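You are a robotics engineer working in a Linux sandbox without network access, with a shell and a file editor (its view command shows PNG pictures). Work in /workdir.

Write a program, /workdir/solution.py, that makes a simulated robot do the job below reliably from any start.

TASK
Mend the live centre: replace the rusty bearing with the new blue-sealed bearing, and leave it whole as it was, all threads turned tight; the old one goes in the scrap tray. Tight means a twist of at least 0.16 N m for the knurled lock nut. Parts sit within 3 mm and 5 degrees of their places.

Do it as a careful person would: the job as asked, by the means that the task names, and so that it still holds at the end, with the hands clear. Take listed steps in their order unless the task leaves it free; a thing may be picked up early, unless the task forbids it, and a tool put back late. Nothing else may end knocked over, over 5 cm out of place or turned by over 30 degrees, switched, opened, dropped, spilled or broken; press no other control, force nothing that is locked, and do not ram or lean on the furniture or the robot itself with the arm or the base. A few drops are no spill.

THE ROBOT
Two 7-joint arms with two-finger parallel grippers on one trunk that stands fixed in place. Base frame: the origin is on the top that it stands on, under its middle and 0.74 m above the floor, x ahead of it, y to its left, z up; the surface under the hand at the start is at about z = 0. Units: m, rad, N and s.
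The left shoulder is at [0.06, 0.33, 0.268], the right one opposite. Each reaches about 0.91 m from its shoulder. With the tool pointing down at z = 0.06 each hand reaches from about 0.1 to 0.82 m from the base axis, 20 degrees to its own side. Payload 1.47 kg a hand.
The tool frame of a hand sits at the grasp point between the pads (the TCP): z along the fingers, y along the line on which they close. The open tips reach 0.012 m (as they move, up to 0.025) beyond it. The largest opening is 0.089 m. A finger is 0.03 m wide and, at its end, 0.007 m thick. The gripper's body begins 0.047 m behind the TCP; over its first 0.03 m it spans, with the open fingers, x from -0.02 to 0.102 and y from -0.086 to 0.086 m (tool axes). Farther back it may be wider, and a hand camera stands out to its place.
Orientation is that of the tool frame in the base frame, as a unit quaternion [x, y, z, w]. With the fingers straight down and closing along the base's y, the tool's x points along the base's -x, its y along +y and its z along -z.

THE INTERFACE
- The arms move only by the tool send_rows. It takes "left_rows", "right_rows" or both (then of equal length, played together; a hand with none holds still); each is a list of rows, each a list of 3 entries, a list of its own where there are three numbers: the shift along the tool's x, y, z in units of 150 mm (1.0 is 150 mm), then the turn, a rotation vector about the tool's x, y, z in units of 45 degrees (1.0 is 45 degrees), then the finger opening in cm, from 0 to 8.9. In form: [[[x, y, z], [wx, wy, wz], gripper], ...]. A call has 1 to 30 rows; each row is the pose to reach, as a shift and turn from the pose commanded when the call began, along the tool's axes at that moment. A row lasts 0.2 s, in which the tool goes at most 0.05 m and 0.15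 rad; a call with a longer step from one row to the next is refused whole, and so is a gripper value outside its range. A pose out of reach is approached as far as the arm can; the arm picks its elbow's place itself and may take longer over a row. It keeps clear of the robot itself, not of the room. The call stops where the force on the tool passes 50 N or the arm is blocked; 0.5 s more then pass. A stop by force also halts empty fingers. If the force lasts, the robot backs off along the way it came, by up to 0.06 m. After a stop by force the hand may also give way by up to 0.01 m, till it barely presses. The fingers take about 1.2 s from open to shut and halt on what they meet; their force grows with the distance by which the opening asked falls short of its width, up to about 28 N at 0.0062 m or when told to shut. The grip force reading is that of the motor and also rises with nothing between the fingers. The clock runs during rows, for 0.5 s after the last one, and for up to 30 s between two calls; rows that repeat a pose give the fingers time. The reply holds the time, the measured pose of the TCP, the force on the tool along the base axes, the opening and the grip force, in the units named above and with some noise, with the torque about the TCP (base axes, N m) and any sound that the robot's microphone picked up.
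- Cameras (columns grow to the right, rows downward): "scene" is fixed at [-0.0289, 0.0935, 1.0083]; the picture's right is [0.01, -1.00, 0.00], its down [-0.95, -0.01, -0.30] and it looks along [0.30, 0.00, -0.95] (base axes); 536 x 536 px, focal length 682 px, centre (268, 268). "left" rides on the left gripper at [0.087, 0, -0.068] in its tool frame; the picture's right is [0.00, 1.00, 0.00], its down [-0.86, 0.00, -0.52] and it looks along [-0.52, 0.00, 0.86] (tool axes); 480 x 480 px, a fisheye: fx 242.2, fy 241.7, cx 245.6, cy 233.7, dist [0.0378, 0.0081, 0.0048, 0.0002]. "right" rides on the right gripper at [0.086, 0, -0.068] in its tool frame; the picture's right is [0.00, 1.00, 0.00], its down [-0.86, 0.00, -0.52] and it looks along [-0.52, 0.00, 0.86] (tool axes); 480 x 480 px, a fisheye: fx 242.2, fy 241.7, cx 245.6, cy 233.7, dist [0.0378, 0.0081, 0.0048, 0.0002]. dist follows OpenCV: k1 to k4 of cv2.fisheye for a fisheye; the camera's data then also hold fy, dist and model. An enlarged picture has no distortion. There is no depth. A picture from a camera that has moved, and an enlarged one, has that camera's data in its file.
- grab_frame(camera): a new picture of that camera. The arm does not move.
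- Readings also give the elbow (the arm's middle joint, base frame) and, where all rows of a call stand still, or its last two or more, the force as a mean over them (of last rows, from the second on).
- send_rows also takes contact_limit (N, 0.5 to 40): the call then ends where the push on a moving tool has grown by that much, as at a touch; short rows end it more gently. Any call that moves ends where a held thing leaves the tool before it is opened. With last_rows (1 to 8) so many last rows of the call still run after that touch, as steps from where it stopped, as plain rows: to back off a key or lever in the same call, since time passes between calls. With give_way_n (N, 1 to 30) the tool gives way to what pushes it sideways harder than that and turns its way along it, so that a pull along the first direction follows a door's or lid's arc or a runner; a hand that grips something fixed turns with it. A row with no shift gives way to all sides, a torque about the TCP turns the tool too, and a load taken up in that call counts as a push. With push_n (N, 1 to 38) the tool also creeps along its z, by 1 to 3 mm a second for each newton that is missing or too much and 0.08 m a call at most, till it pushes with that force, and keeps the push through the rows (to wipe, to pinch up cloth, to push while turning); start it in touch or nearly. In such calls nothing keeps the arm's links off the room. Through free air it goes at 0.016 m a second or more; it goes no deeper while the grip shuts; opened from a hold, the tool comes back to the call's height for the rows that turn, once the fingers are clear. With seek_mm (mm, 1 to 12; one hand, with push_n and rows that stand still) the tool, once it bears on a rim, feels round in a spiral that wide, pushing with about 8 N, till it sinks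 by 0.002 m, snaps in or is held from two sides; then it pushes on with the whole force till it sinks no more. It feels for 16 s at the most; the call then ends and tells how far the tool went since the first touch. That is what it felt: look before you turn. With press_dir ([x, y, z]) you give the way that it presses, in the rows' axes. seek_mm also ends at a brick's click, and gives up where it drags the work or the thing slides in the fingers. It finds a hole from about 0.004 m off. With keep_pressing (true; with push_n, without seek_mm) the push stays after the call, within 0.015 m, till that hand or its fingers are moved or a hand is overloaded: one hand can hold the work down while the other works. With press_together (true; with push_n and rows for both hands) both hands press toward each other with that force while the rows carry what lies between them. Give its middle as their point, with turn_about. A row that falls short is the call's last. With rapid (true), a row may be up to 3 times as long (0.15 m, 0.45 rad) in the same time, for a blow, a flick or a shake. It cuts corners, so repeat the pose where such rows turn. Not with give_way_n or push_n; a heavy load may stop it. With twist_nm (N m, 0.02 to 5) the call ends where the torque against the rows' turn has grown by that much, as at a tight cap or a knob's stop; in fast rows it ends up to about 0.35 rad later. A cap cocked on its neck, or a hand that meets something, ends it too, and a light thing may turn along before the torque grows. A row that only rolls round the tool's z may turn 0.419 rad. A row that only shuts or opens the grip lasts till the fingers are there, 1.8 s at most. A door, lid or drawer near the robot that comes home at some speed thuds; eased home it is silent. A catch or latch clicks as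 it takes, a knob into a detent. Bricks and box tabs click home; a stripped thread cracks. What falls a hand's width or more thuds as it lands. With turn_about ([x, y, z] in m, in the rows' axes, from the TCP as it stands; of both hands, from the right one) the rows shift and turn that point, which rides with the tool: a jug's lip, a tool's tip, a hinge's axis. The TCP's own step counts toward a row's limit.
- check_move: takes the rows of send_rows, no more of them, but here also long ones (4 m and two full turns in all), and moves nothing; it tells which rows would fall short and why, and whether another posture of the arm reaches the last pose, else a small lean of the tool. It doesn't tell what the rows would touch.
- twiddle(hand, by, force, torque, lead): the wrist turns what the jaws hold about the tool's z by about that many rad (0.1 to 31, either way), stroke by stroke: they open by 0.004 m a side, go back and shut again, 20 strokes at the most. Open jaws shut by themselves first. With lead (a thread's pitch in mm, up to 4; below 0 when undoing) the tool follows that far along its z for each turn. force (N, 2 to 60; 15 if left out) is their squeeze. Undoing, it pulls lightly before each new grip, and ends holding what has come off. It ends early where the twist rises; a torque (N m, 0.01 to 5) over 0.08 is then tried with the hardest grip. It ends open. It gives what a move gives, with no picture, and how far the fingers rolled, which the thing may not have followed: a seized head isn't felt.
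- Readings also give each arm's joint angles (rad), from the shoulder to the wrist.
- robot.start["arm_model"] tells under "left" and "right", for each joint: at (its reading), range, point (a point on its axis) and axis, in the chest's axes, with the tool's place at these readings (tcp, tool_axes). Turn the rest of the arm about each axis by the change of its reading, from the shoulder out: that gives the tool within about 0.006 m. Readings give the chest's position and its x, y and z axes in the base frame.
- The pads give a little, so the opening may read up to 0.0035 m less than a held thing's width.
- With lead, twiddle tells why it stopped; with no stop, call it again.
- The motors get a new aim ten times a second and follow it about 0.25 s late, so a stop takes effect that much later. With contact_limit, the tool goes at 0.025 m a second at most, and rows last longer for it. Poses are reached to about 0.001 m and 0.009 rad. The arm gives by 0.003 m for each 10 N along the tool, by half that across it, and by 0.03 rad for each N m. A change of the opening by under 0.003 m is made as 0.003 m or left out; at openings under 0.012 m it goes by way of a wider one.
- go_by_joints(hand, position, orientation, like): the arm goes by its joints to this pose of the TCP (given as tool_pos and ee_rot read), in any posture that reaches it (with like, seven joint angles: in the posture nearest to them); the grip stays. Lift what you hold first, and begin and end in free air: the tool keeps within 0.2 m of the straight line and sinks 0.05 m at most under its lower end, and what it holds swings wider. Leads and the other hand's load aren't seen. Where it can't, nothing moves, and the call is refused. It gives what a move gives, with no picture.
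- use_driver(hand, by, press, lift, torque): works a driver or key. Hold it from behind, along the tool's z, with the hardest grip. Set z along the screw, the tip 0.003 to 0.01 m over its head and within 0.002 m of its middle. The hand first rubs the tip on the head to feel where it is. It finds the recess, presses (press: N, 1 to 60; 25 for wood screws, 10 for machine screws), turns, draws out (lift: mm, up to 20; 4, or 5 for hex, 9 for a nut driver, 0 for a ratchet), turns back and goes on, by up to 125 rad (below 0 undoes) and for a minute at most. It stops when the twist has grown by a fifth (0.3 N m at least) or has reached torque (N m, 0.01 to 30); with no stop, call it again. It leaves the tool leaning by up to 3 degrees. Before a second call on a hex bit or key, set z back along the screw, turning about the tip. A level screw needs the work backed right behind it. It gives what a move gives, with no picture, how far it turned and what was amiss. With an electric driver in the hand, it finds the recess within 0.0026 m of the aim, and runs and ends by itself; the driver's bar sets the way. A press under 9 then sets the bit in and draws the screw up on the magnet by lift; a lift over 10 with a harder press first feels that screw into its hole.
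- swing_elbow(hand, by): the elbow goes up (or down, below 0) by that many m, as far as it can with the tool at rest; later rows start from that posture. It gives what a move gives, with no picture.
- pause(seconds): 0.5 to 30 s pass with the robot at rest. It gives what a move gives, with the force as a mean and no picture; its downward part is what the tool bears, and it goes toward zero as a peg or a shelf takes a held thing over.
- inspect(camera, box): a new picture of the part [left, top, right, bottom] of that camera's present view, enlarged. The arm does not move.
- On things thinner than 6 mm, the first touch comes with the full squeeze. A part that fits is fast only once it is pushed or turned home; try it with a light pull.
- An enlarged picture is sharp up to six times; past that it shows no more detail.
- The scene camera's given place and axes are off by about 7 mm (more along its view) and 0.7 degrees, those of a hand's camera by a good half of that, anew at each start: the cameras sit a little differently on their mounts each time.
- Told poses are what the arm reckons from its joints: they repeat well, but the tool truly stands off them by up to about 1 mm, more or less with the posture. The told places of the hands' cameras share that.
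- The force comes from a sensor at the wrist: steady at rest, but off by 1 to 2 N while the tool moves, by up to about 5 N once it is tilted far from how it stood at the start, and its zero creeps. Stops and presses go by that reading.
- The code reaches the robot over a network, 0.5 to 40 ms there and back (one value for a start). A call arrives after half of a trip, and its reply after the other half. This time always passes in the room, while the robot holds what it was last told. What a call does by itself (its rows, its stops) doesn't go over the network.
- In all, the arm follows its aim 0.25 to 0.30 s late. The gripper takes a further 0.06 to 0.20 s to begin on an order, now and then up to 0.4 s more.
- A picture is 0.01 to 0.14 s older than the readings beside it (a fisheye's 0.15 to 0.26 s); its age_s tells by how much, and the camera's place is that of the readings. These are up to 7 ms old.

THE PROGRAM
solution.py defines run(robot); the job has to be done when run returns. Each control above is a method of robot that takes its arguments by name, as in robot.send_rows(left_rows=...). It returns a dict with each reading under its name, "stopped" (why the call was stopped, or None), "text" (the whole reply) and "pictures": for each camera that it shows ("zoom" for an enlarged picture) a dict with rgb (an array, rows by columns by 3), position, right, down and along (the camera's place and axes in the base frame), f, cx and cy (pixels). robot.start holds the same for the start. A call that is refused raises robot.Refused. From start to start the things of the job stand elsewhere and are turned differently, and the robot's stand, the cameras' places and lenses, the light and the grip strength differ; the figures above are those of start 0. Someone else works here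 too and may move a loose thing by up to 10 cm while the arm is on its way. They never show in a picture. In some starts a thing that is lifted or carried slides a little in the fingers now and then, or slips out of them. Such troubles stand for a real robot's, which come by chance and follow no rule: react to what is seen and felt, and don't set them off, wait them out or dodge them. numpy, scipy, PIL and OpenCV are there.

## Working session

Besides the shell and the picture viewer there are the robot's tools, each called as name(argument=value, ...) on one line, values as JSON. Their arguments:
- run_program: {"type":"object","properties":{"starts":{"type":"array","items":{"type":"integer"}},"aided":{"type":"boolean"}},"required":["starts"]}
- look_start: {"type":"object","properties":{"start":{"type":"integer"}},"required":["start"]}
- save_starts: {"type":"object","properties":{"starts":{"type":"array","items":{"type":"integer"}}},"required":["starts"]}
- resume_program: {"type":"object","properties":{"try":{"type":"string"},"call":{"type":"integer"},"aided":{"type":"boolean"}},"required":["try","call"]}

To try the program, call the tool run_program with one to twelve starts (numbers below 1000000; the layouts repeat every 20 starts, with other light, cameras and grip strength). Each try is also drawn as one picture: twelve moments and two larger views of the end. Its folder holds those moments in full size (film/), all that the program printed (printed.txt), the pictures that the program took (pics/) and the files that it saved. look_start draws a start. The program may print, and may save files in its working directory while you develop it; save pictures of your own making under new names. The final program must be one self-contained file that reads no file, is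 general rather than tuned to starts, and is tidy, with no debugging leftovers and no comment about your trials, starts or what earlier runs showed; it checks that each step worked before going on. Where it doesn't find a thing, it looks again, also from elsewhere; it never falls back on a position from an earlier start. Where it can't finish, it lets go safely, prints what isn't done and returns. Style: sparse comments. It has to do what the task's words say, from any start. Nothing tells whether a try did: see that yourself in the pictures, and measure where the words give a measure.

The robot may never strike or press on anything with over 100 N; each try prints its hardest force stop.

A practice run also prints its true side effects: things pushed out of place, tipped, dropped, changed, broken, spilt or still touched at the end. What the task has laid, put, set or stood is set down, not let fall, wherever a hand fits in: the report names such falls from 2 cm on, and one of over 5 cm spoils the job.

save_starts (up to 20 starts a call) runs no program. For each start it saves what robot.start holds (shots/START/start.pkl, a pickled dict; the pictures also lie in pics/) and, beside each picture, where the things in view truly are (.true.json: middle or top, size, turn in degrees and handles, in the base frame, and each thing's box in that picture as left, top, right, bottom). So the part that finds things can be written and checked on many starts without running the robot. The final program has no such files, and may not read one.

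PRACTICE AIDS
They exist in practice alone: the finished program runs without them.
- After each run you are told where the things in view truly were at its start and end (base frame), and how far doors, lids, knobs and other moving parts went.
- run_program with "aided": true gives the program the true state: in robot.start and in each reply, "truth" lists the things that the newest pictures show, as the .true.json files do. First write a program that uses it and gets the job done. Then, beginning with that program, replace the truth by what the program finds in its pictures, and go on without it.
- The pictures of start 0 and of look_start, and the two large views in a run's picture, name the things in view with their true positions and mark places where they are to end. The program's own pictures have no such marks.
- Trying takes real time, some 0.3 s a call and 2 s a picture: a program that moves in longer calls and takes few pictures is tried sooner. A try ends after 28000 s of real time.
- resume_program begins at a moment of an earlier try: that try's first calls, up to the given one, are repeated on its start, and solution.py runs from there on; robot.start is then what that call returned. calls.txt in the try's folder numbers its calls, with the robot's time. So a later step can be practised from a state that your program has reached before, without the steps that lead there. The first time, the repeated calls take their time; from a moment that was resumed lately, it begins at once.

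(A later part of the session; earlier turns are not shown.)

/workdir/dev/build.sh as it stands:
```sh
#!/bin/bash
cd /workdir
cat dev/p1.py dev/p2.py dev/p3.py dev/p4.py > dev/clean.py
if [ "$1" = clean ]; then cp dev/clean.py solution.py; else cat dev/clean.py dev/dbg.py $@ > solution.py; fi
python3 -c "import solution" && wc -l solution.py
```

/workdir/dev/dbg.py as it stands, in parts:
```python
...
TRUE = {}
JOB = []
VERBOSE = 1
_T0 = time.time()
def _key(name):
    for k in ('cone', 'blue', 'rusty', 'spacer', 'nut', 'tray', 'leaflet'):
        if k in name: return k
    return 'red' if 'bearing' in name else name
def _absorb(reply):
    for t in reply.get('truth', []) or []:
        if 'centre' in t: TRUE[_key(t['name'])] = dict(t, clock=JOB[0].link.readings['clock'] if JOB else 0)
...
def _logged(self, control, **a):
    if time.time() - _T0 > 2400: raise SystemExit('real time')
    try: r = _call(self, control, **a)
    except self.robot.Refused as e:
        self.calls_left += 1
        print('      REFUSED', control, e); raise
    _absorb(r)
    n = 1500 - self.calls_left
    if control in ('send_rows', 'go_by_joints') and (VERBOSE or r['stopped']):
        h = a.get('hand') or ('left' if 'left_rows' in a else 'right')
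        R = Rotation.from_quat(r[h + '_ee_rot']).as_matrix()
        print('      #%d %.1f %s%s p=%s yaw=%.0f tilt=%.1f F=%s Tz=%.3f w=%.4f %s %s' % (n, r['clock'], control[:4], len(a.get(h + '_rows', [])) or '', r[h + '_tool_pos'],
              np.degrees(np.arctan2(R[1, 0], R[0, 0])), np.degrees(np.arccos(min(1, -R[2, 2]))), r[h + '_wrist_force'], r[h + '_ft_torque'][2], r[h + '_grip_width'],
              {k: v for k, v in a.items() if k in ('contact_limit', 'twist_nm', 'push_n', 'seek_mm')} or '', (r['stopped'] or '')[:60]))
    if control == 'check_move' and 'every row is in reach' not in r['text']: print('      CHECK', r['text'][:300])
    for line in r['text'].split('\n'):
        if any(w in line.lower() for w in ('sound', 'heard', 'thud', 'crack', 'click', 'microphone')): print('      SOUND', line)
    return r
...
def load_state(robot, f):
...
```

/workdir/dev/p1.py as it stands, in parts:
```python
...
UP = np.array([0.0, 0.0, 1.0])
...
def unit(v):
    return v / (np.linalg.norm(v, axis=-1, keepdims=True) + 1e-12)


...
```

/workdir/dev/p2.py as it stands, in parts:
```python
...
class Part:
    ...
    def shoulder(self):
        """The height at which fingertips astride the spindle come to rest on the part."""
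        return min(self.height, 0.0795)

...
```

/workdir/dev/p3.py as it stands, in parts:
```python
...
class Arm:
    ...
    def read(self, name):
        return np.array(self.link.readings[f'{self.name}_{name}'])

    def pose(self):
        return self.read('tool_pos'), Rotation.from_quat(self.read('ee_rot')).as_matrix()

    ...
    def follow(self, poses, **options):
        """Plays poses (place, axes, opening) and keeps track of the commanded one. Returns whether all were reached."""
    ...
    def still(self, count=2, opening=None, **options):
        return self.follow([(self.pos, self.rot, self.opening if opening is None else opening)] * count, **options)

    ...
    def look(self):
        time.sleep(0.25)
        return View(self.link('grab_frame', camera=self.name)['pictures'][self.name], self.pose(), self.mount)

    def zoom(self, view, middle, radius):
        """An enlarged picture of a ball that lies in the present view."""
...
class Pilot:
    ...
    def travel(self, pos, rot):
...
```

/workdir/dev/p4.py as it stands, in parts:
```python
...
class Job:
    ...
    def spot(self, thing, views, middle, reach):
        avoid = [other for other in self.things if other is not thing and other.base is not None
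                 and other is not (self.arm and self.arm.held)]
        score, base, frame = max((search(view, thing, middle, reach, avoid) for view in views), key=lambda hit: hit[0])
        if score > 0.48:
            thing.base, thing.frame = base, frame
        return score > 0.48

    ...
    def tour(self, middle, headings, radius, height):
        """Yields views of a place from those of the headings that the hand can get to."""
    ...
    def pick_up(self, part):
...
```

run_program(starts=[0,5,8,7], aided=true)

```text
start 0: the program ran to its end; ended at 274 s after 181 calls; force stops 0; side effects: none; picture: runs/012_start0/film.png
truly, at the start (base frame, m): blue-sealed bearing middle [0.338, 0.219, 0.006], turned 20.0 degrees; cone head middle [0.26, 0.16, 0.076], turned -90.0 degrees; centre scrap top [0.26, -0.14, 0.004], turned -90.0 degrees; leaflet middle [0.524, 0.221, 0.133], turned -93.0 degrees; scrap tray middle [0.26, -0.14, 0.014], turned -90.0 degrees
truly, at the end (base frame, m): blue-sealed bearing middle [0.338, 0.219, 0.006], turned 20.0 degrees; brass spacer middle [0.355, 0.391, 0.009], turned -22.0 degrees; red-sealed bearing middle [0.333, -0.015, 0.006], turned -135.0 degrees; cone head middle [0.144, 0.009, 0.044], turned -90.0 degrees; knurled lock nut middle [0.277, 0.031, 0.007], turned -5.0 degrees; rusty bearing middle [0.259, -0.139, 0.01], turned -45.0 degrees; centre scrap top [0.26, -0.14, 0.004], turned -90.0 degrees; scrap tray middle [0.26, -0.14, 0.014], turned -90.0 degrees; blue valve middle [0.27, -0.31, 0.038], turned -90.0 degrees; red valve middle [0.27, -0.37, 0.038], turned -90.0 degrees; leaflet middle [0.539, -0.53, 0.133], turned -90.0 degrees; valve block middle [0.27, -0.37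, 0.008], turned -90.0 degrees
253 #162
      #163 255.1 send1 p=[0.3595, -0.139, 0.32] yaw=0 tilt=0.1 F=[0.1, 0.0, -0.3] Tz=0.000 w=0.0660  
      #164 255.8 send1 p=[0.3595, -0.139, 0.32] yaw=0 tilt=0.1 F=[0.3, 0.1, -0.4] Tz=0.000 w=0.0660  
>> pick_up rusty bearing t=256 #164
      #165 256.6 send1 p=[0.3595, -0.139, 0.32] yaw=0 tilt=0.1 F=[0.2, -0.1, -0.3] Tz=0.000 w=0.0660  
      #166 258.0 go_b p=[0.2833, -0.1393, 0.1434] yaw=0 tilt=11.4 F=[0.2, -0.2, 0.0] Tz=-0.010 w=0.0660  
   hover left [ 0.2834 -0.1398  0.1436] strain 0.00 q [1.045 0.323 0.016 1.866 0.195 1.056 0.956]
   spot rusty bearing False est [ 0.2593 -0.1398  0.0039] true [0.259, -0.139, 0.01] tilt 0 z [0.004, 0.016] @258 err [ 0.3 -0.8 -0.1]
      #169 260.3 go_b p=[0.3095, -0.0524, 0.3206] yaw=60 tilt=0.1 F=[0.3, 0.0, -0.3] Tz=0.000 w=0.0660  
   spot rusty bearing True est [ 0.2918 -0.196   0.    ] true [0.259, -0.139, 0.01] tilt 0 z [0.004, 0.016] @260 err [ 32.8 -57.   -4. ]
   pinpoint rusty bearing 0.18072454319443815 est [ 0.2918 -0.196   0.    ] true [0.259, -0.139, 0.01] tilt 0 z [0.004, 0.016] @260 err [ 32.8 -57.   -4. ]
      #172 262.9 go_b p=[0.3591, -0.14, 0.3195] yaw=-0 tilt=0.3 F=[0.4, 0.2, -0.3] Tz=0.000 w=0.0660  
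   spot rusty bearing True est [ 0.271  -0.3006  0.    ] true [0.259, -0.139, 0.01] tilt 0 z [0.004, 0.016] @263 err [  12.  -161.6   -4. ]
   pinpoint rusty bearing 0.28308360521183457 est [ 0.271  -0.3006  0.    ] true [0.259, -0.139, 0.01] tilt 0 z [0.004, 0.016] @263 err [  12.  -161.6   -4. ]
      #175 264.9 go_b p=[0.3595, -0.1397, 0.4194] yaw=0 tilt=0.1 F=[0.2, 0.0, -0.5] Tz=-0.010 w=0.0660  
      #176 268.8 go_b p=[0.159, -0.1399, 0.42] yaw=180 tilt=0.1 F=[0.2, -0.1, -0.3] Tz=0.000 w=0.0660  
      #177 269.9 go_b p=[0.1592, -0.1397, 0.3199] yaw=-180 tilt=0.2 F=[0.1, 0.0, -0.2] Tz=0.000 w=0.0660  
   spot rusty bearing False est [ 0.271  -0.3006  0.    ] true [0.259, -0.139, 0.01] tilt 0 z [0.004, 0.016] @270 err [  12.  -161.6   -4. ]
      #179 272.6 go_b p=[0.2094, -0.0531, 0.3203] yaw=120 tilt=0.3 F=[0.0, -0.3, -0.2] Tz=0.000 w=0.0660  
   spot rusty bearing False est [ 0.271  -0.3006  0.    ] true [0.259, -0.139, 0.01] tilt 0 z [0.004, 0.016] @273 err [  12.  -161.6   -4. ]
Giving up: the rusty bearing is not to be found. Not done: put the rusty bearing in the scrap tray; fit the blue bearing; fit the spacer; fit the red bearing; fit the lock nut; fit the cone head.
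      #181 273.9 send1 p=[0.2093, -0.0534, 0.3202] yaw=120 tilt=0.1 F=[0.2, -0.1, -0.2] Tz=0.000 w=0.0660

start 5: the program ran to its end; ended at 285 s after 175 calls; force stops 0; side effects: none; picture: runs/012_start5/film.png
truly, at the start (base frame, m): blue-sealed bearing middle [0.102, 0.205, 0.006], turned 125.0 degrees; cone head middle [0.21, 0.01, 0.076], turned -90.0 degrees; centre scrap top [0.21, -0.29, 0.004], turned -90.0 degrees; leaflet middle [0.508, 0.06, 0.133], turned -85.0 degrees; scrap tray middle [0.21, -0.29, 0.014], turned -90.0 degrees
truly, at the end (base frame, m): blue-sealed bearing middle [0.102, 0.205, 0.006], turned 125.0 degrees; brass spacer middle [0.035, 0.144, 0.009], turned -45.0 degrees; red-sealed bearing middle [0.308, -0.117, 0.006], turned -112.0 degrees; cone head middle [0.235, 0.199, 0.044], turned -90.0 degrees; knurled lock nut middle [0.107, 0.09, 0.007], turned -17.0 degrees; rusty bearing middle [0.213, -0.289, 0.01], turned -90.0 degrees; centre scrap top [0.21, -0.29, 0.004], turned -90.0 degrees; scrap tray middle [0.21, -0.29, 0.014], turned -90.0 degrees; blue valve middle [0.22, -0.46, 0.038], turned -90.0 degrees; red valve middle [0.22, -0.52, 0.038], turned -90.0 degrees; valve block middle [0.22, -0.52, 0.008], turned -90.0 degrees
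53] yaw=179 tilt=17.2 F=[0.4, 0.0, -0.3] Tz=0.000 w=0.0660  
      #158 269.0 send1 p=[0.2486, -0.2796, 0.1396] yaw=179 tilt=17.2 F=[0.2, 0.1, 0.2] Tz=0.000 w=0.0660  
>> pick_up rusty bearing t=269 #158
      #159 269.8 send1 p=[0.2487, -0.2796, 0.1396] yaw=179 tilt=17.2 F=[0.2, 0.0, 0.1] Tz=0.000 w=0.0660  
      #160 273.8 go_b p=[0.2832, -0.2598, 0.1261] yaw=23 tilt=40.0 F=[0.4, 0.1, 0.1] Tz=0.000 w=0.0660  
   hover right [ 0.2833 -0.2593  0.126 ] strain 0.00 q [ 0.276 -0.028  0.063  2.421 -0.033  1.447 -0.044]
   spot rusty bearing False est [ 0.2091 -0.2901  0.009 ] true [0.213, -0.289, 0.01] tilt 0 z [0.004, 0.016] @274 err [-3.9 -1.1  5. ]
      #163 275.4 go_b p=[0.2835, -0.2592, 0.2503] yaw=23 tilt=39.8 F=[0.8, 0.1, 0.1] Tz=-0.010 w=0.0660  
      #164 277.1 go_b p=[0.2589, -0.3772, 0.3198] yaw=-60 tilt=0.1 F=[1.0, 0.1, 0.1] Tz=0.000 w=0.0660  
   spot rusty bearing True est [ 0.2187 -0.4922  0.    ] true [0.213, -0.289, 0.01] tilt 0 z [0.004, 0.016] @277 err [   5.7 -203.2   -4. ]
   pinpoint rusty bearing 0.135106224762766 est [ 0.2187 -0.4922  0.    ] true [0.213, -0.289, 0.01] tilt 0 z [0.004, 0.016] @277 err [   5.7 -203.2   -4. ]
      #167 279.4 go_b p=[0.309, -0.2899, 0.3208] yaw=0 tilt=0.4 F=[0.5, 0.0, 0.1] Tz=0.000 w=0.0660  
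   spot rusty bearing True est [ 0.2191 -0.4538  0.    ] true [0.213, -0.289, 0.01] tilt 0 z [0.004, 0.016] @279 err [   6.1 -164.8   -4. ]
   pinpoint rusty bearing 0.32480142333290796 est [ 0.2191 -0.4538  0.    ] true [0.213, -0.289, 0.01] tilt 0 z [0.004, 0.016] @279 err [   6.1 -164.8   -4. ]
      #170 281.5 go_b p=[0.2586, -0.2031, 0.3202] yaw=60 tilt=0.3 F=[0.6, 0.2, 0.2] Tz=0.000 w=0.0660  
   spot rusty bearing True est [ 0.2178 -0.2426  0.    ] true [0.213, -0.289, 0.01] tilt 0 z [0.004, 0.016] @282 err [ 4.8 46.4 -4. ]
   pinpoint rusty bearing 0.11268552919713462 est [ 0.2178 -0.2426  0.    ] true [0.213, -0.289, 0.01] tilt 0 z [0.004, 0.016] @282 err [ 4.8 46.4 -4. ]
      #173 283.8 go_b p=[0.1592, -0.2035, 0.3203] yaw=120 tilt=0.1 F=[0.9, -0.2, 0.1] Tz=0.010 w=0.0660  
   spot rusty bearing False est [ 0.2178 -0.2426  0.    ] true [0.213, -0.289, 0.01] tilt 0 z [0.004, 0.016] @284 err [ 4.8 46.4 -4. ]
Giving up: the rusty bearing is not to be found. Not done: put the rusty bearing in the scrap tray; fit the blue bearing; fit the spacer; fit the red bearing; fit the lock nut; fit the cone head.
      #175 285.1 send1 p=[0.1594, -0.2036, 0.3202] yaw=120 tilt=0.2 F=[0.9, 0.0, 0.1] Tz=0.010 w=0.0660

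start 8: the program ran to its end; ended at 567 s after 344 calls; force stops 0; side effects: none; picture: runs/012_start8/film.png
truly, at the start (base frame, m): blue-sealed bearing middle [0.163, 0.048, 0.006], turned -150.0 degrees; cone head middle [0.21, -0.09, 0.076], turned -90.0 degrees; centre scrap top [0.21, -0.39, 0.004], turned -90.0 degrees; leaflet middle [0.475, -0.079, 0.133], turned -106.0 degrees; blue valve middle [0.22, -0.56, 0.038], turned -90.0 degrees; red valve middle [0.22, -0.62, 0.038], turned -90.0 degrees; leaflet middle [0.489, -0.78, 0.133], turned -90.0 degrees; valve block middle [0.22, -0.62, 0.008], turned -90.0 degrees; yellow valve middle [0.22, -0.68, 0.038], turned -90.0 degrees; scrap tray middle [0.21, -0.39, 0.014], turned -90.0 degrees
truly, at the end (base frame, m): blue-sealed bearing middle [0.21, -0.09, 0.042], turned -172.0 degrees; cone head middle [0.211, -0.09, 0.076], turned -45.0 degrees; rusty bearing middle [0.213, -0.392, 0.01], turned 90.0 degrees; centre scrap top [0.21, -0.39, 0.004], turned -90.0 degrees; leaflet middle [0.475, -0.079, 0.133], turned -106.0 degrees; scrap tray middle [0.21, -0.39, 0.014], turned -90.0 degrees
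] Tz=0.010 w=0.0756  
      #325 526.8 send1 p=[0.2839, 0.0854, 0.1514] yaw=67 tilt=0.1 F=[-0.1, 0.2, 0.1] Tz=0.010 w=0.0756  
      #326 533.3 send30 p=[0.2834, 0.0855, 0.0623] yaw=67 tilt=0.1 F=[-0.2, 0.0, 0.2] Tz=0.010 w=0.0756 {'contact_limit': 5} 
      #327 534.8 send4 p=[0.2836, 0.0857, 0.0503] yaw=67 tilt=0.1 F=[0.0, 0.0, 0.3] Tz=0.010 w=0.0756 {'contact_limit': 5} 
      #328 536.9 send2 p=[0.2836, 0.0859, 0.0504] yaw=67 tilt=0.1 F=[-0.6, 0.1, 0.6] Tz=0.010 w=0.0520  
>> centre cone head t=537 #328
      #329 539.0 send5 p=[0.2841, 0.0851, 0.0503] yaw=157 tilt=0.2 F=[-0.3, 0.0, 0.0] Tz=0.000 w=0.0635  
      #330 541.0 send2 p=[0.2838, 0.0854, 0.0503] yaw=158 tilt=0.2 F=[-0.9, -2.1, 1.9] Tz=0.000 w=0.0520  
      #331 543.2 send8 p=[0.2833, 0.0852, 0.1614] yaw=158 tilt=0.2 F=[-0.2, 0.2, -6.4] Tz=0.010 w=0.0520  
>> fit_on cone head t=543 #331
      #332 545.5 go_b p=[0.2119, -0.0898, 0.1618] yaw=-180 tilt=0.2 F=[0.2, 0.0, -6.0] Tz=0.010 w=0.0520  
   hover right [ 0.2113 -0.09    0.162 ] strain 0.00 q [ 1.012 -0.578 -0.007  2.761 -0.003  0.962 -2.135]
   PEEK  cone head true-expected (tool axes, mm) [0.5 0.8 0.3] tilt 0 z [0.112, 0.201] @546
      #335 552.4 send30 p=[0.2113, -0.0898, 0.1024] yaw=-180 tilt=0.2 F=[-0.1, 0.0, -5.8] Tz=0.010 w=0.0520 {'contact_limit': 8} 
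      #336 555.4 send12 p=[0.2112, -0.0896, 0.0821] yaw=-180 tilt=0.2 F=[0.0, 0.2, -5.7] Tz=0.010 w=0.0520 {'contact_limit': 8} stopped in row 12 (right hand): the force on the tool change
      #337 556.8 send2 p=[0.2116, -0.0893, 0.082] yaw=-180 tilt=0.2 F=[-0.2, 0.0, -0.1] Tz=0.010 w=0.0655  
      #338 558.6 send6 p=[0.2121, -0.0897, 0.1616] yaw=-180 tilt=0.0 F=[-0.1, -0.1, -0.2] Tz=0.010 w=0.0655  
      #339 559.9 send1 p=[0.2122, -0.0896, 0.1617] yaw=-180 tilt=0.1 F=[-0.2, 0.0, -0.2] Tz=0.010 w=0.0229  
      #340 560.7 go_b p=[0.2116, -0.0897, 0.1685] yaw=-180 tilt=0.0 F=[-0.3, 0.1, 0.1] Tz=0.010 w=0.0229  
   hover right [ 0.211  -0.09    0.1685] strain 0.00 q [ 1.016 -0.592 -0.007  2.749 -0.005  0.984 -2.133]
      #342 564.3 send13 p=[0.2118, -0.0894, 0.1346] yaw=-180 tilt=0.2 F=[0.0, 0.1, 0.7] Tz=0.010 w=0.0232 {'contact_limit': 5} stopped in row 13 (right hand): the force on the tool change
      #343 565.4 send3 p=[0.2116, -0.0898, 0.1692] yaw=-180 tilt=0.0 F=[-0.1, -0.1, 0.1] Tz=0.000 w=0.0229  
   felt cone head -1.9 mm over its seat
The live centre is mended.
      #344 566.8 send4 p=[0.2117, -0.0897, 0.2207] yaw=-180 tilt=0.0 F=[0.0, 0.1, -0.2] Tz=0.010 w=0.0229

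start 7: the program ran to its end; ended at 573 s after 350 calls; force stops 0; side effects: none; picture: runs/012_start7/film.png
truly, at the start (base frame, m): blue-sealed bearing middle [0.038, 0.796, 0.006], turned -71.0 degrees; cone head middle [0.21, 0.51, 0.076], turned -90.0 degrees; centre scrap top [0.21, 0.21, 0.004], turned -90.0 degrees; blue valve middle [0.22, 0.04, 0.038], turned -90.0 degrees; red valve middle [0.22, -0.02, 0.038], turned -90.0 degrees; yellow valve middle [0.22, -0.08, 0.038], turned -90.0 degrees; valve block middle [0.22, -0.02, 0.008], turned -90.0 degrees; leaflet middle [0.489, -0.18, 0.133], turned -90.0 degrees; scrap tray middle [0.21, 0.21, 0.014], turned -90.0 degrees
truly, at the end (base frame, m): blue-sealed bearing middle [0.21, 0.51, 0.042], turned -71.0 degrees; brass spacer middle [0.21, 0.51, 0.057], turned -46.0 degrees; red-sealed bearing middle [0.21, 0.51, 0.072], turned 175.0 degrees; cone head middle [0.21, 0.51, 0.076], turned -114.0 degrees; knurled lock nut middle [0.21, 0.51, 0.084], turned 78.0 degrees; rusty bearing middle [0.21, 0.207, 0.01], turned 78.0 degrees; centre scrap top [0.21, 0.21, 0.004], turned -90.0 degrees; leaflet middle [0.444, 0.559, 0.133], turned -98.0 degrees; scrap tray middle [0.21, 0.21, 0.014], turned -90.0 degrees; leaflet middle [0.489, -0.18, 0.133], turned -90.0 degrees
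.0496] yaw=-135 tilt=0.2 F=[0.4, 0.1, 0.1] Tz=0.000 w=0.0635  
      #332 544.6 send2 p=[0.14, 0.6842, 0.05] yaw=-135 tilt=0.2 F=[-0.6, 0.2, 0.1] Tz=-0.020 w=0.0519  
      #333 546.7 send8 p=[0.1399, 0.6845, 0.162] yaw=-135 tilt=0.2 F=[0.0, -0.1, -6.5] Tz=0.000 w=0.0519  
>> fit_on cone head t=547 #333
      #334 547.8 go_b p=[0.1402, 0.6849, 0.2498] yaw=-135 tilt=0.1 F=[0.1, 0.0, -6.0] Tz=0.000 w=0.0519  
      #335 549.1 go_b p=[0.2104, 0.5099, 0.2499] yaw=-158 tilt=0.1 F=[0.1, 0.2, -6.1] Tz=0.000 w=0.0519  
      #336 550.2 go_b p=[0.2111, 0.5101, 0.1615] yaw=-158 tilt=0.1 F=[0.0, 0.1, -6.3] Tz=0.010 w=0.0519  
   hover left [0.2104 0.5104 0.162 ] strain 0.08 q [-0.902 -0.82   0.03   2.896  0.026  1.066  2.637]
   PEEK  cone head true-expected (tool axes, mm) [ 0.5 -1.   4. ] tilt 1 z [0.107, 0.196] @550
      #339 557.0 send30 p=[0.2104, 0.5096, 0.1028] yaw=-158 tilt=0.2 F=[0.5, 0.9, -6.0] Tz=0.000 w=0.0519 {'contact_limit': 8} 
      #340 559.8 send12 p=[0.2099, 0.5096, 0.0864] yaw=-158 tilt=0.2 F=[0.9, 1.4, -5.8] Tz=0.000 w=0.0519 {'contact_limit': 8} stopped in row 11 (left hand): the force on the tool changed
      #341 560.9 send4 p=[0.2101, 0.5098, 0.0864] yaw=-158 tilt=0.1 F=[0.0, 0.3, -5.8] Tz=0.000 w=0.0519 {'contact_limit': 8} stopped in row 3 (left hand): the force on the tool changed 
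      #342 562.0 send4 p=[0.2102, 0.51, 0.0864] yaw=-158 tilt=0.1 F=[0.1, 0.0, -5.9] Tz=0.010 w=0.0519 {'contact_limit': 8} stopped in row 3 (left hand): the force on the tool changed 
      #343 563.3 send2 p=[0.2102, 0.5099, 0.0863] yaw=-158 tilt=0.1 F=[0.1, 0.0, 0.1] Tz=0.010 w=0.0655  
      #344 565.1 send6 p=[0.2102, 0.5101, 0.1617] yaw=-158 tilt=0.2 F=[0.1, 0.1, -0.3] Tz=0.010 w=0.0655  
      #345 566.6 send1 p=[0.2101, 0.5101, 0.1616] yaw=-158 tilt=0.2 F=[0.1, 0.1, -0.4] Tz=0.010 w=0.0223  
      #346 567.4 go_b p=[0.2104, 0.51, 0.168] yaw=-158 tilt=0.2 F=[0.0, 0.3, -0.3] Tz=0.000 w=0.0223  
   hover left [0.2104 0.5104 0.1685] strain 0.00 q [-0.897 -0.833  0.019  2.883  0.019  1.091  2.641]
      #348 570.8 send13 p=[0.2107, 0.5103, 0.1352] yaw=-158 tilt=0.1 F=[0.0, 0.3, 0.5] Tz=0.010 w=0.0229 {'contact_limit': 5} stopped in row 13 (left hand): the force on the tool changed
      #349 571.9 send3 p=[0.2102, 0.5095, 0.169] yaw=-158 tilt=0.1 F=[0.2, 0.3, -0.2] Tz=0.000 w=0.0223  
   felt cone head -1.3 mm over its seat
The live centre is mended.
      #350 573.3 send4 p=[0.2104, 0.5096, 0.2206] yaw=-158 tilt=0.1 F=[0.1, 0.2, -0.1] Tz=0.000 w=0.0223
```

```bash
cd /workdir; for r in 012_start0 012_start5; do awk '/>> scrap/,0' runs/$r/printed.txt | cut -c1-200 | head -24; done; grep -h "felt\|PEEK\|taken\|Trying" runs/012_start[78]/printed.txt | cut -c1-150
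```

```text
>> scrap rusty bearing t=237 #144
      #145 239.6 go_b p=[0.2603, -0.1368, 0.143] yaw=-0 tilt=0.3 F=[0.1, 0.0, -0.7] Tz=-0.010 w=0.0420  
   hover left [ 0.2605 -0.1366  0.1435] strain 0.00 q [ 1.073  0.222  0.096  2.021 -0.023  0.899  1.178]
   PEEK  rusty bearing true-expected (tool axes, mm) [-0.2  0.2 -0.5] tilt 0 z [0.116, 0.128] @240
   spot scrap tray True est [ 0.2645 -0.1406  0.    ] true [0.26, -0.14, 0.014] tilt 0 z [0.0, 0.028] @240 err [ 4.5 -0.6  0. ]
   pinpoint scrap tray 0.921875 est [ 0.2593 -0.1392  0.    ] true [0.26, -0.14, 0.014] tilt 0 z [0.0, 0.028] @240 err [-0.7  0.8  0. ]
      #150 241.0 send1 p=[0.2604, -0.1368, 0.1433] yaw=-0 tilt=0.3 F=[0.0, 0.0, -0.9] Tz=-0.010 w=0.0420  
      #151 242.2 send3 p=[0.2591, -0.1388, 0.0574] yaw=-0 tilt=0.3 F=[0.1, 0.2, -1.0] Tz=0.010 w=0.0420  
      #152 244.9 send10 p=[0.2594, -0.1397, 0.0314] yaw=-0 tilt=0.2 F=[0.5, -0.3, 0.0] Tz=0.000 w=0.0420 {'contact_limit': 4} stopped in row 10 (left hand): the force on the tool changed
      #153 246.3 send2 p=[0.2594, -0.1388, 0.0313] yaw=-0 tilt=0.2 F=[0.3, -0.1, -0.4] Tz=0.000 w=0.0560  
      #154 248.4 send8 p=[0.2597, -0.1394, 0.1397] yaw=-0 tilt=0.2 F=[0.0, -0.1, -0.5] Tz=0.000 w=0.0560  
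   spot scrap tray True est [ 0.2713 -0.1112  0.    ] true [0.26, -0.14, 0.014] tilt 0 z [0.0, 0.028] @248 err [11.3 28.8  0. ]
   pinpoint scrap tray 0.04987702518701553 est [ 0.2713 -0.1112  0.    ] true [0.26, -0.14, 0.014] tilt 0 z [0.0, 0.028] @248 err [11.3 28.8  0. ]
      #157 250.5 go_b p=[0.3098, -0.0525, 0.3208] yaw=60 tilt=0.3 F=[0.0, 0.3, -0.3] Tz=-0.010 w=0.0560  
   spot scrap tray True est [ 0.262  -0.1072  0.    ] true [0.26, -0.14, 0.014] tilt 0 z [0.0, 0.028] @250 err [ 2.  32.8  0. ]
   pinpoint scrap tray 0.34375 est [ 0.262  -0.1072  0.    ] true [0.26, -0.14, 0.014] tilt 0 z [0.0, 0.028] @250 err [ 2.  32.8  0. ]
      #160 253.2 go_b p=[0.3597, -0.1392, 0.3197] yaw=0 tilt=0.1 F=[0.0, 0.3, -0.4] Tz=-0.010 w=0.0560  
   spot scrap tray True est [ 0.2473 -0.1112  0.    ] true [0.26, -0.14, 0.014] tilt 0 z [0.0, 0.028] @253 err [-12.7  28.8   0. ]
   pinpoint scrap tray 0.4375 est [ 0.2433 -0.1244  0.    ] true [0.26, -0.14, 0.014] tilt 0 z [0.0, 0.028] @253 err [-16.7  15.6   0. ]
Trying again: the scrap tray does not stay in its place.
>> recover rusty bearing t=253 #162
      #163 255.1 send1 p=[0.3595, -0.139, 0.32] yaw=0 tilt=0.1 F=[0.1, 0.0, -0.3] Tz=0.000 w=0.0660  
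      #164 255.8 send1 p=[0.3595, -0.139, 0.32] yaw=0 tilt=0.1 F=[0.3, 0.1, -0.4] Tz=0.000 w=0.0660  
>> pick_up rusty bearing t=256 #164
>> scrap rusty bearing t=253 #142
      #143 254.3 go_b p=[0.2103, 0.0096, 0.4201] yaw=-180 tilt=0.1 F=[0.5, 0.2, -0.4] Tz=0.000 w=0.0420  
      #144 256.1 go_b p=[0.2537, -0.2757, 0.4204] yaw=179 tilt=17.2 F=[0.4, 0.3, -0.7] Tz=0.010 w=0.0420  
      #145 257.8 go_b p=[0.2531, -0.2753, 0.1433] yaw=179 tilt=17.2 F=[0.5, 0.2, -0.4] Tz=0.010 w=0.0420  
   hover right [ 0.2536 -0.2752  0.1435] strain 0.25 q [ 0.302 -0.6   -0.026  2.798 -0.014  1.244 -2.854]
   PEEK  rusty bearing true-expected (tool axes, mm) [ 0.  -0.  -0.2] tilt 17 z [0.11, 0.136] @258
   spot scrap tray True est [ 0.21   -0.2904  0.    ] true [0.21, -0.29, 0.014] tilt 0 z [0.0, 0.028] @258 err [-0.  -0.4  0. ]
   pinpoint scrap tray 1.0 est [ 0.2098 -0.2904  0.    ] true [0.21, -0.29, 0.014] tilt 0 z [0.0, 0.028] @258 err [-0.2 -0.4  0. ]
      #150 259.4 send1 p=[0.2537, -0.275, 0.1436] yaw=179 tilt=17.2 F=[0.5, 0.1, -0.3] Tz=0.000 w=0.0420  
      #151 260.6 send3 p=[0.2252, -0.2862, 0.0616] yaw=179 tilt=17.2 F=[0.4, 0.0, -0.7] Tz=0.000 w=0.0420  
      #152 263.5 send11 p=[0.2169, -0.2879, 0.0353] yaw=179 tilt=17.2 F=[0.4, 0.3, -0.4] Tz=0.010 w=0.0420 {'contact_limit': 4} stopped in row 11 (right hand): the force on the tool change
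      #153 264.9 send2 p=[0.217, -0.2878, 0.0353] yaw=179 tilt=17.2 F=[0.6, 0.3, 0.2] Tz=0.010 w=0.0560  
      #154 266.9 send7 p=[0.2465, -0.2801, 0.1354] yaw=179 tilt=17.1 F=[0.4, 0.0, -0.4] Tz=0.000 w=0.0560  
   spot scrap tray True est [ 0.2084 -0.3184  0.    ] true [0.21, -0.29, 0.014] tilt 0 z [0.0, 0.028] @267 err [ -1.6 -28.4   0. ]
   pinpoint scrap tray 0.375 est [ 0.2097 -0.3184  0.    ] true [0.21, -0.29, 0.014] tilt 0 z [0.0, 0.028] @267 err [ -0.3 -28.4   0. ]
Trying again: the scrap tray does not stay in its place.
>> recover rusty bearing t=267 #156
      #157 268.2 send1 p=[0.2466, -0.2801, 0.1353] yaw=179 tilt=17.2 F=[0.4, 0.0, -0.3] Tz=0.000 w=0.0660  
      #158 269.0 send1 p=[0.2486, -0.2796, 0.1396] yaw=179 tilt=17.2 F=[0.2, 0.1, 0.2] Tz=0.000 w=0.0660  
>> pick_up rusty bearing t=269 #158
      #159 269.8 send1 p=[0.2487, -0.2796, 0.1396] yaw=179 tilt=17.2 F=[0.2, 0.0, 0.1] Tz=0.000 w=0.0660  
      #160 273.8 go_b p=[0.2832, -0.2598, 0.1261] yaw=23 tilt=40.0 F=[0.4, 0.1, 0.1] Tz=0.000 w=0.0660  
   hover right [ 0.2833 -0.2593  0.126 ] strain 0.00 q [ 0.276 -0.028  0.063  2.421 -0.033  1.447 -0.044]
   spot rusty bearing False est [ 0.2091 -0.2901  0.009 ] true [0.213, -0.289, 0.01] tilt 0 z [0.004, 0.016] @274 err [-3.9 -1.1  5. ]
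   PEEK  cone head true-expected (tool axes, mm) [ 0.4 -0.7  0.6] tilt 0 z [0.112, 0.2] @52
   PEEK  lock nut true-expected (tool axes, mm) [-0.9 -0.2  0.3] tilt 0 z [0.112, 0.125] @184
   PEEK  red bearing true-expected (tool axes, mm) [-0.3 -1.3  0.2] tilt 0 z [0.111, 0.123] @204
   PEEK  spacer true-expected (tool axes, mm) [ 0.3  0.1 -0.7] tilt 0 z [0.112, 0.131] @227
   PEEK  rusty bearing true-expected (tool axes, mm) [ 0.2 -0.7  1.2] tilt 17 z [0.108, 0.136] @253
   PEEK  blue bearing true-expected (tool axes, mm) [-1.  -0.2 -0.5] tilt 0 z [0.113, 0.125] @286
   felt blue bearing 0.6 mm over its seat
   PEEK  spacer true-expected (tool axes, mm) [ 0.4  0.  -0. ] tilt 0 z [0.112, 0.13] @326
   felt spacer 0.6 mm over its seat
Trying again: the red bearing has slipped out.
   PEEK  red bearing true-expected (tool axes, mm) [-0.1  0.   0.5] tilt 0 z [0.111, 0.123] @383
   felt red bearing 0.6 mm over its seat
   PEEK  lock nut true-expected (tool axes, mm) [ 0.3 -0.7  0.8] tilt 1 z [0.111, 0.125] @416
The lock nut has taken 0.33 N m.
   felt lock nut 1.1 mm over its seat
   PEEK  cone head true-expected (tool axes, mm) [ 0.5 -1.   4. ] tilt 1 z [0.107, 0.196] @550
   felt cone head -1.3 mm over its seat
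   PEEK  cone head true-expected (tool axes, mm) [-0.9 -0.3 -0.1] tilt 0 z [0.112, 0.2] @60
   PEEK  lock nut true-expected (tool axes, mm) [-0.4  0.1  0.7] tilt 0 z [0.112, 0.125] @189
   PEEK  red bearing true-expected (tool axes, mm) [ 0.5 -0.1 -0.2] tilt 1 z [0.112, 0.123] @208
   PEEK  spacer true-expected (tool axes, mm) [ 0.7  0.8 -0.7] tilt 0 z [0.112, 0.13] @230
   PEEK  rusty bearing true-expected (tool axes, mm) [ 1.4 -0.4 -0.4] tilt 17 z [0.109, 0.137] @256
   PEEK  blue bearing true-expected (tool axes, mm) [ 0.6 -0.   0.2] tilt 0 z [0.112, 0.124] @286
   felt blue bearing 0.5 mm over its seat
   PEEK  spacer true-expected (tool axes, mm) [ 0.4  0.1 -0.4] tilt 0 z [0.112, 0.13] @327
   felt spacer 0.6 mm over its seat
   PEEK  red bearing true-expected (tool axes, mm) [0.5 0.1 0.2] tilt 0 z [0.112, 0.123] @364
   felt red bearing 0.4 mm over its seat
   PEEK  lock nut true-expected (tool axes, mm) [-0.   0.  -0.2] tilt 0 z [0.112, 0.125] @401
The lock nut has taken 0.41 N m.
   felt lock nut 1.0 mm over its seat
   PEEK  cone head true-expected (tool axes, mm) [0.5 0.8 0.3] tilt 0 z [0.112, 0.201] @546
   felt cone head -1.9 mm over its seat
```

View /workdir/runs/012_start8/film.png

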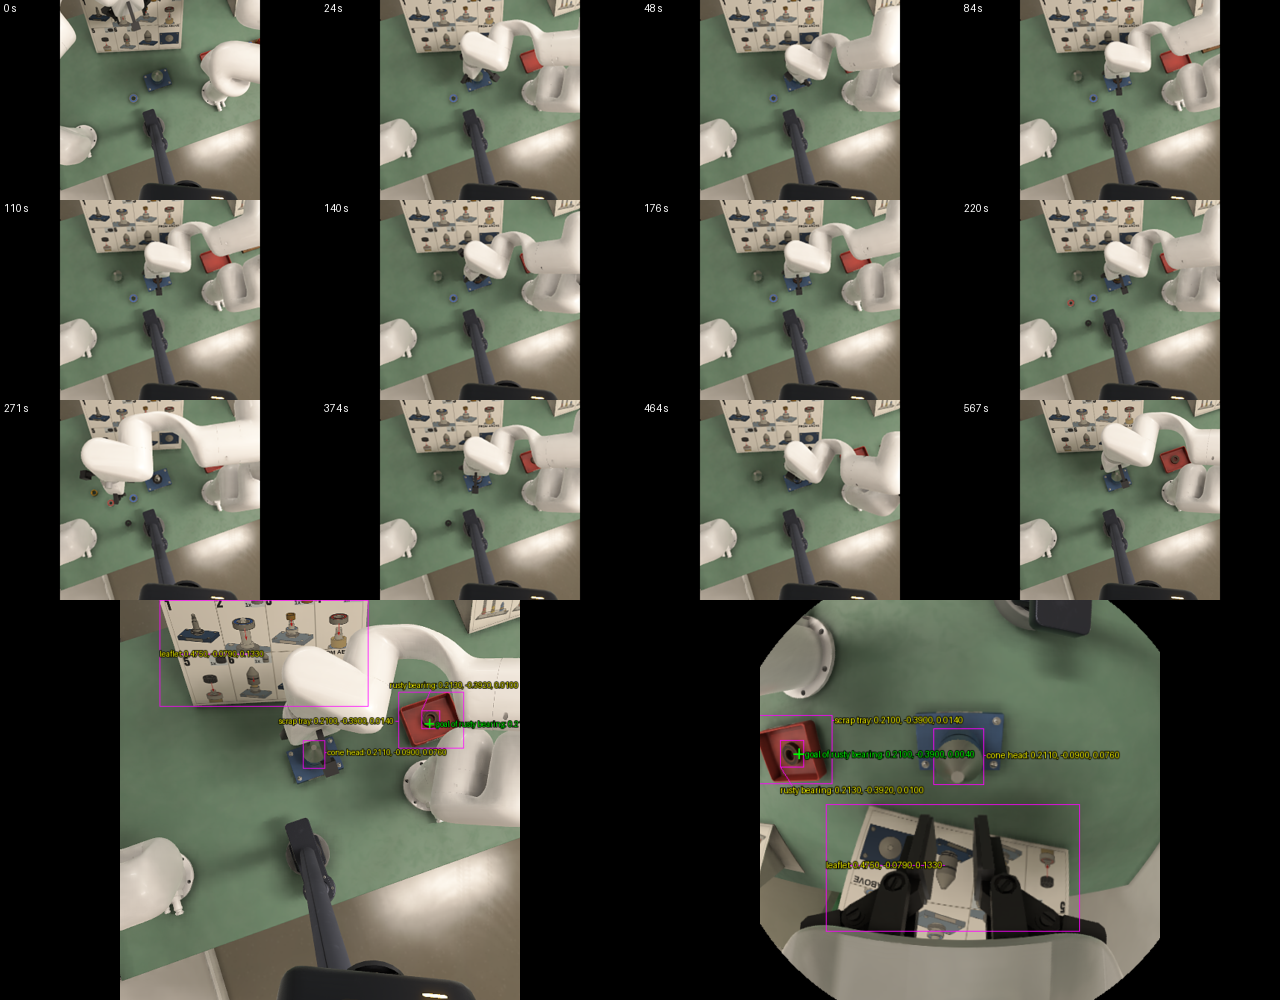

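```bash
cd /workdir; grep -B12 -A16 "Trying" runs/012_start7/printed.txt | cut -c1-200; grep -B8 -A8 "spacer has slipped" runs/007_start0/printed.txt | cut -c1-200
```

```text
      #209 350.7 go_b p=[0.2432, 0.7589, 0.1398] yaw=90 tilt=0.2 F=[0.3, 0.0, -0.5] Tz=0.010 w=0.0592  
   hover left [0.2432 0.7582 0.1395] strain 0.00 q [-1.075  0.103 -0.094  2.187  0.014  0.855  0.394]
   spot red bearing True est [0.2445 0.7569 0.    ] true [0.243, 0.757, 0.006] tilt 0 z [0.0, 0.011] @351 err [ 1.5 -0.1 -0.5]
   pinpoint red bearing 0.875 est [0.2443 0.7569 0.    ] true [0.243, 0.757, 0.006] tilt 0 z [0.0, 0.011] @351 err [ 1.3 -0.1 -0.5]
      #213 351.8 send1 p=[0.2433, 0.7587, 0.14] yaw=90 tilt=0.2 F=[0.4, -0.3, -0.2] Tz=0.020 w=0.0592  
      #214 352.9 send3 p=[0.2445, 0.7574, 0.0512] yaw=90 tilt=0.2 F=[0.1, -0.1, -0.1] Tz=0.010 w=0.0592  
      #215 355.1 send8 p=[0.2447, 0.7577, 0.0278] yaw=90 tilt=0.2 F=[0.1, 0.0, -0.1] Tz=0.010 w=0.0592 {'contact_limit': 5} 
      #216 356.8 send2 p=[0.2448, 0.7577, 0.0279] yaw=90 tilt=0.2 F=[0.1, 0.0, -0.1] Tz=0.000 w=0.0348  
>> centre red bearing t=357 #216
      #217 358.7 send5 p=[0.2442, 0.7576, 0.0277] yaw=-180 tilt=0.2 F=[0.1, -0.1, -0.1] Tz=0.010 w=0.0467  
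      #218 360.1 send2 p=[0.2446, 0.7574, 0.0278] yaw=-180 tilt=0.2 F=[0.3, -0.2, 0.1] Tz=0.010 w=0.0348  
      #219 361.6 send8 p=[0.2442, 0.7572, 0.1052] yaw=-180 tilt=0.3 F=[0.5, -0.2, -0.4] Tz=0.010 w=0.0000  stopped in row 6 (left hand): the held thing left the tool; 
Trying again: the red bearing has slipped out.
>> recover red bearing t=362 #219
      #220 363.1 send1 p=[0.2442, 0.7573, 0.1051] yaw=-180 tilt=0.3 F=[0.5, 0.0, -0.5] Tz=0.000 w=0.0583  
      #221 364.3 send3 p=[0.2443, 0.7569, 0.1394] yaw=-180 tilt=0.3 F=[0.4, -0.1, -0.3] Tz=0.010 w=0.0583  
>> pick_up red bearing t=364 #221
      #222 365.0 send1 p=[0.2442, 0.7569, 0.1393] yaw=-180 tilt=0.3 F=[0.2, 0.0, -0.2] Tz=0.000 w=0.0583  
      #223 367.5 go_b p=[0.2444, 0.7574, 0.1401] yaw=90 tilt=0.2 F=[0.6, 0.1, -0.2] Tz=0.000 w=0.0583  
   hover left [0.2442 0.7572 0.1395] strain 0.00 q [-1.     0.101 -0.166  2.192  0.021  0.852  0.393]
   spot red bearing True est [0.248  0.7822 0.    ] true [0.246, 0.783, 0.006] tilt 0 z [0.0, 0.011] @368 err [ 2.  -0.8 -0.5]
   pinpoint red bearing 0.84375 est [0.2476 0.7824 0.    ] true [0.246, 0.783, 0.006] tilt 0 z [0.0, 0.011] @368 err [ 1.6 -0.6 -0.5]
      #227 369.0 go_b p=[0.2473, 0.7827, 0.1392] yaw=90 tilt=0.1 F=[0.2, -0.1, -0.2] Tz=0.000 w=0.0583  
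   hover left [0.2476 0.7824 0.1395] strain 0.00 q [-1.196  0.175  0.017  2.096 -0.005  0.873  0.398]
   spot red bearing True est [0.2463 0.7824 0.    ] true [0.246, 0.783, 0.006] tilt 0 z [0.0, 0.011] @369 err [ 0.3 -0.6 -0.5]
   pinpoint red bearing 0.8854166666666666 est [0.2471 0.7817 0.    ] true [0.246, 0.783, 0.006] tilt 0 z [0.0, 0.011] @369 err [ 1.1 -1.3 -0.5]
      #231 370.1 send1 p=[0.2475, 0.7825, 0.1394] yaw=90 tilt=0.2 F=[0.3, -0.4, 0.0] Tz=0.000 w=0.0583  
      #232 371.2 send3 p=[0.2472, 0.782, 0.0507] yaw=90 tilt=0.1 F=[0.5, -0.1, 0.0] Tz=0.010 w=0.0583  
      #233 373.4 send8 p=[0.2474, 0.7822, 0.0275] yaw=90 tilt=0.1 F=[0.2, 0.1, -0.1] Tz=0.010 w=0.0583 {'contact_limit': 5} 
      #118 232.2 go_b p=[0.2586, 0.1607, 0.1701] yaw=-45 tilt=0.1 F=[0.1, -0.1, -0.8] Tz=0.000 w=0.0300  
      #119 234.6 go_b p=[0.4294, -0.0616, 0.1695] yaw=-135 tilt=0.2 F=[0.0, -0.2, -0.6] Tz=0.000 w=0.0300  
      #120 235.8 go_b p=[0.4298, -0.0618, 0.1414] yaw=-135 tilt=0.1 F=[0.1, 0.1, -0.2] Tz=-0.010 w=0.0000  stopped (left hand): the held thing left the tool; the comma
      SOUND heard: thud
      #121 238.2 go_b p=[0.2591, 0.1607, 0.1995] yaw=-45 tilt=0.1 F=[0.1, 0.0, -0.2] Tz=0.000 w=0.0000  
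      #122 240.7 go_b p=[0.4295, -0.0614, 0.1997] yaw=-135 tilt=0.1 F=[0.0, -0.1, -0.2] Tz=-0.010 w=0.0000  
      #123 241.7 go_b p=[0.4299, -0.0614, 0.1403] yaw=-135 tilt=0.0 F=[0.2, 0.1, -0.5] Tz=-0.030 w=0.0000  
   hover left [ 0.4295 -0.0613  0.141 ] strain 69.31 q [ 0.782  0.318  0.035  1.895 -0.014  0.929 -1.532]
Trying again: the spacer has slipped out.
>> recover spacer t=242 #124
      #125 243.2 send1 p=[0.4297, -0.0613, 0.1406] yaw=-135 tilt=0.1 F=[0.2, 0.1, -0.4] Tz=0.000 w=0.0540  
      #126 244.0 send1 p=[0.4297, -0.0613, 0.1406] yaw=-135 tilt=0.1 F=[0.3, 0.1, -0.2] Tz=0.000 w=0.0540  
>> pick_up spacer t=244 #126
      #127 244.8 send1 p=[0.4297, -0.0613, 0.1406] yaw=-135 tilt=0.1 F=[0.3, 0.0, -0.2] Tz=0.000 w=0.0540  
      #128 245.6 go_b p=[0.4293, -0.0614, 0.1706] yaw=-135 tilt=0.3 F=[0.2, -0.2, -0.5] Tz=-0.010 w=0.0540  
      #129 248.0 go_b p=[0.2598, 0.1599, 0.1908] yaw=-45 tilt=11.2 F=[0.3, 0.0, -0.2] Tz=0.000 w=0.0540  
   hover left [0.2604 0.1595 0.1915] strain 1.58 q [ 0.698 -0.522  0.019  2.606 -0.007  1.253 -0.073]
```

```bash
cd /workdir; python3 - <<'E'
s=open('dev/p4.py').read()
s=s.replace('''        avoid = [other for other in self.things if other is not thing and other.base is not None
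                 and other is not (self.arm and self.arm.held)]
''','''        avoid = [other for other in self.things if other is not thing and other.base is not None
                 and other is not (self.arm and self.arm.held) and not (thing is self.tray and other is self.rusty)]
''')
open('dev/p4.py','w').write(s)
s=open('dev/p2.py').read()
s=s.replace("min(self.height, 0.0795)","min(self.height, 0.0775)")
open('dev/p2.py','w').write(s)
s=open('dev/dbg.py').read()
s=s.replace("""    _absorb(r)
""","""    _absorb(r)
    if SAVE and control in ('grab_frame', 'inspect'):
        pickle.dump(dict(pictures=r['pictures'], truth=r.get('truth'), pose=JOB[0].arm.pose(), mount=JOB[0].arm.mount, things=[(t.base, t.frame) for t in JOB[0].things],
                         stack=[JOB[0].things.index(t) for t in JOB[0].stack]), open('shot_%d.pkl' % (1500 - self.calls_left), 'wb'))
""")
s=s.replace("VERBOSE = 1\n","VERBOSE = 1\nSAVE = 0\n")
open('dev/dbg.py','w').write(s)
E
ls runs/012_start8/*.pkl; grep -n ">> pick_up blue" runs/012_start8/printed.txt runs/012_start7/printed.txt; grep -c REFUSED runs/012_start[78]/printed.txt
cat > dev/x1.py <<'E'
def run(robot):
    global VERBOSE, SAVE
    VERBOSE = 0
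    j = load_state(robot, '/workdir/runs/012_start8/state_%d.pkl' % K)
    arm = j.arm
    rng = np.random.default_rng(SEED)
    parts = [j.blue, j.spacer, j.red, j.nut, j.cone]
    for part in [parts[k] for k in rng.permutation(4)] + [j.cone]:
        home = part.base.copy()
        try:
            j.centre = lambda part: None
            j.pick_up(part)
            way = unit(home - j.plate.base)
            d = rng.choice([0.0, rng.uniform(0.01, 0.07), rng.uniform(0.03, 0.08), rng.uniform(0.08, 0.2)])
            if part is j.cone: d = rng.uniform(0.1, 0.2); way = unit(np.array([0.3, 1, 0]))
            h = rng.uniform(0.112, 0.2)
            speed = rng.choice([0, 0.02, 0.04]) * rng.choice([-1, 1]) * (d > 0)
            at = j.plate.base + d * way + (h + part.hold) * UP
            j.pilot.travel(at - 3 * speed * way, arm.rot)
            arm.held = None
            arm.follow([(at + (k - 2) * speed * way, arm.rot, 0.0 if k < 1 else 2 * part.radius + 0.004) for k in range(5)])
            arm.still(5)
            arm.look()
            print('DROP', part.name, 'd %.3f h %.3f v %.2f' % (d, h, speed), 'from', at, TRUE[_key(part.name)])
            part.base = np.array(TRUE[_key(part.name)]['centre']) * [1, 1, 0]
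        except (Mishap, Trouble) as e:
            print('FAIL', e)
    arm.still(1, 0.06)
    SAVE = 1
    for v in j.tour(j.plate.base, np.arange(6) * np.pi / 3, 0.1, 0.26): pass
    for part in parts:
        for v in j.tour(part.base, rng.uniform(0, 6.3) + np.arange(2) * np.pi, 0.0, 0.15):
            arm.zoom(v, part.base + 0.02 * UP, 0.07)
    for part in parts: print('END', TRUE[_key(part.name)])
E
```

```text
runs/012_start8/state_107.pkl
runs/012_start8/state_114.pkl
runs/012_start8/state_121.pkl
runs/012_start8/state_128.pkl
runs/012_start8/state_135.pkl
runs/012_start8/state_142.pkl
runs/012_start8/state_149.pkl
runs/012_start8/state_164.pkl
runs/012_start8/state_178.pkl
runs/012_start8/state_190.pkl
runs/012_start8/state_202.pkl
runs/012_start8/state_214.pkl
runs/012_start8/state_226.pkl
runs/012_start8/state_239.pkl
runs/012_start8/state_251.pkl
runs/012_start8/state_318.pkl
runs/012_start8/state_331.pkl
runs/012_start8/state_36.pkl
runs/012_start8/state_42.pkl
runs/012_start8/state_51.pkl
runs/012_start8/printed.txt:165:>> pick_up blue bearing t=266 #164
runs/012_start7/printed.txt:160:>> pick_up blue bearing t=263 #157
runs/012_start7/printed.txt:0
runs/012_start8/printed.txt:0
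```

```bash
cd /workdir; cat > dev/seed.sh <<'E'
#!/bin/bash
cd /workdir; echo "$1" > dev/x0.py; dev/build.sh dev/x0.py ${2:-dev/x1.py}
E
chmod +x dev/seed.sh; dev/seed.sh "K,SEED=164,1"
```

```text
1192 solution.py
```

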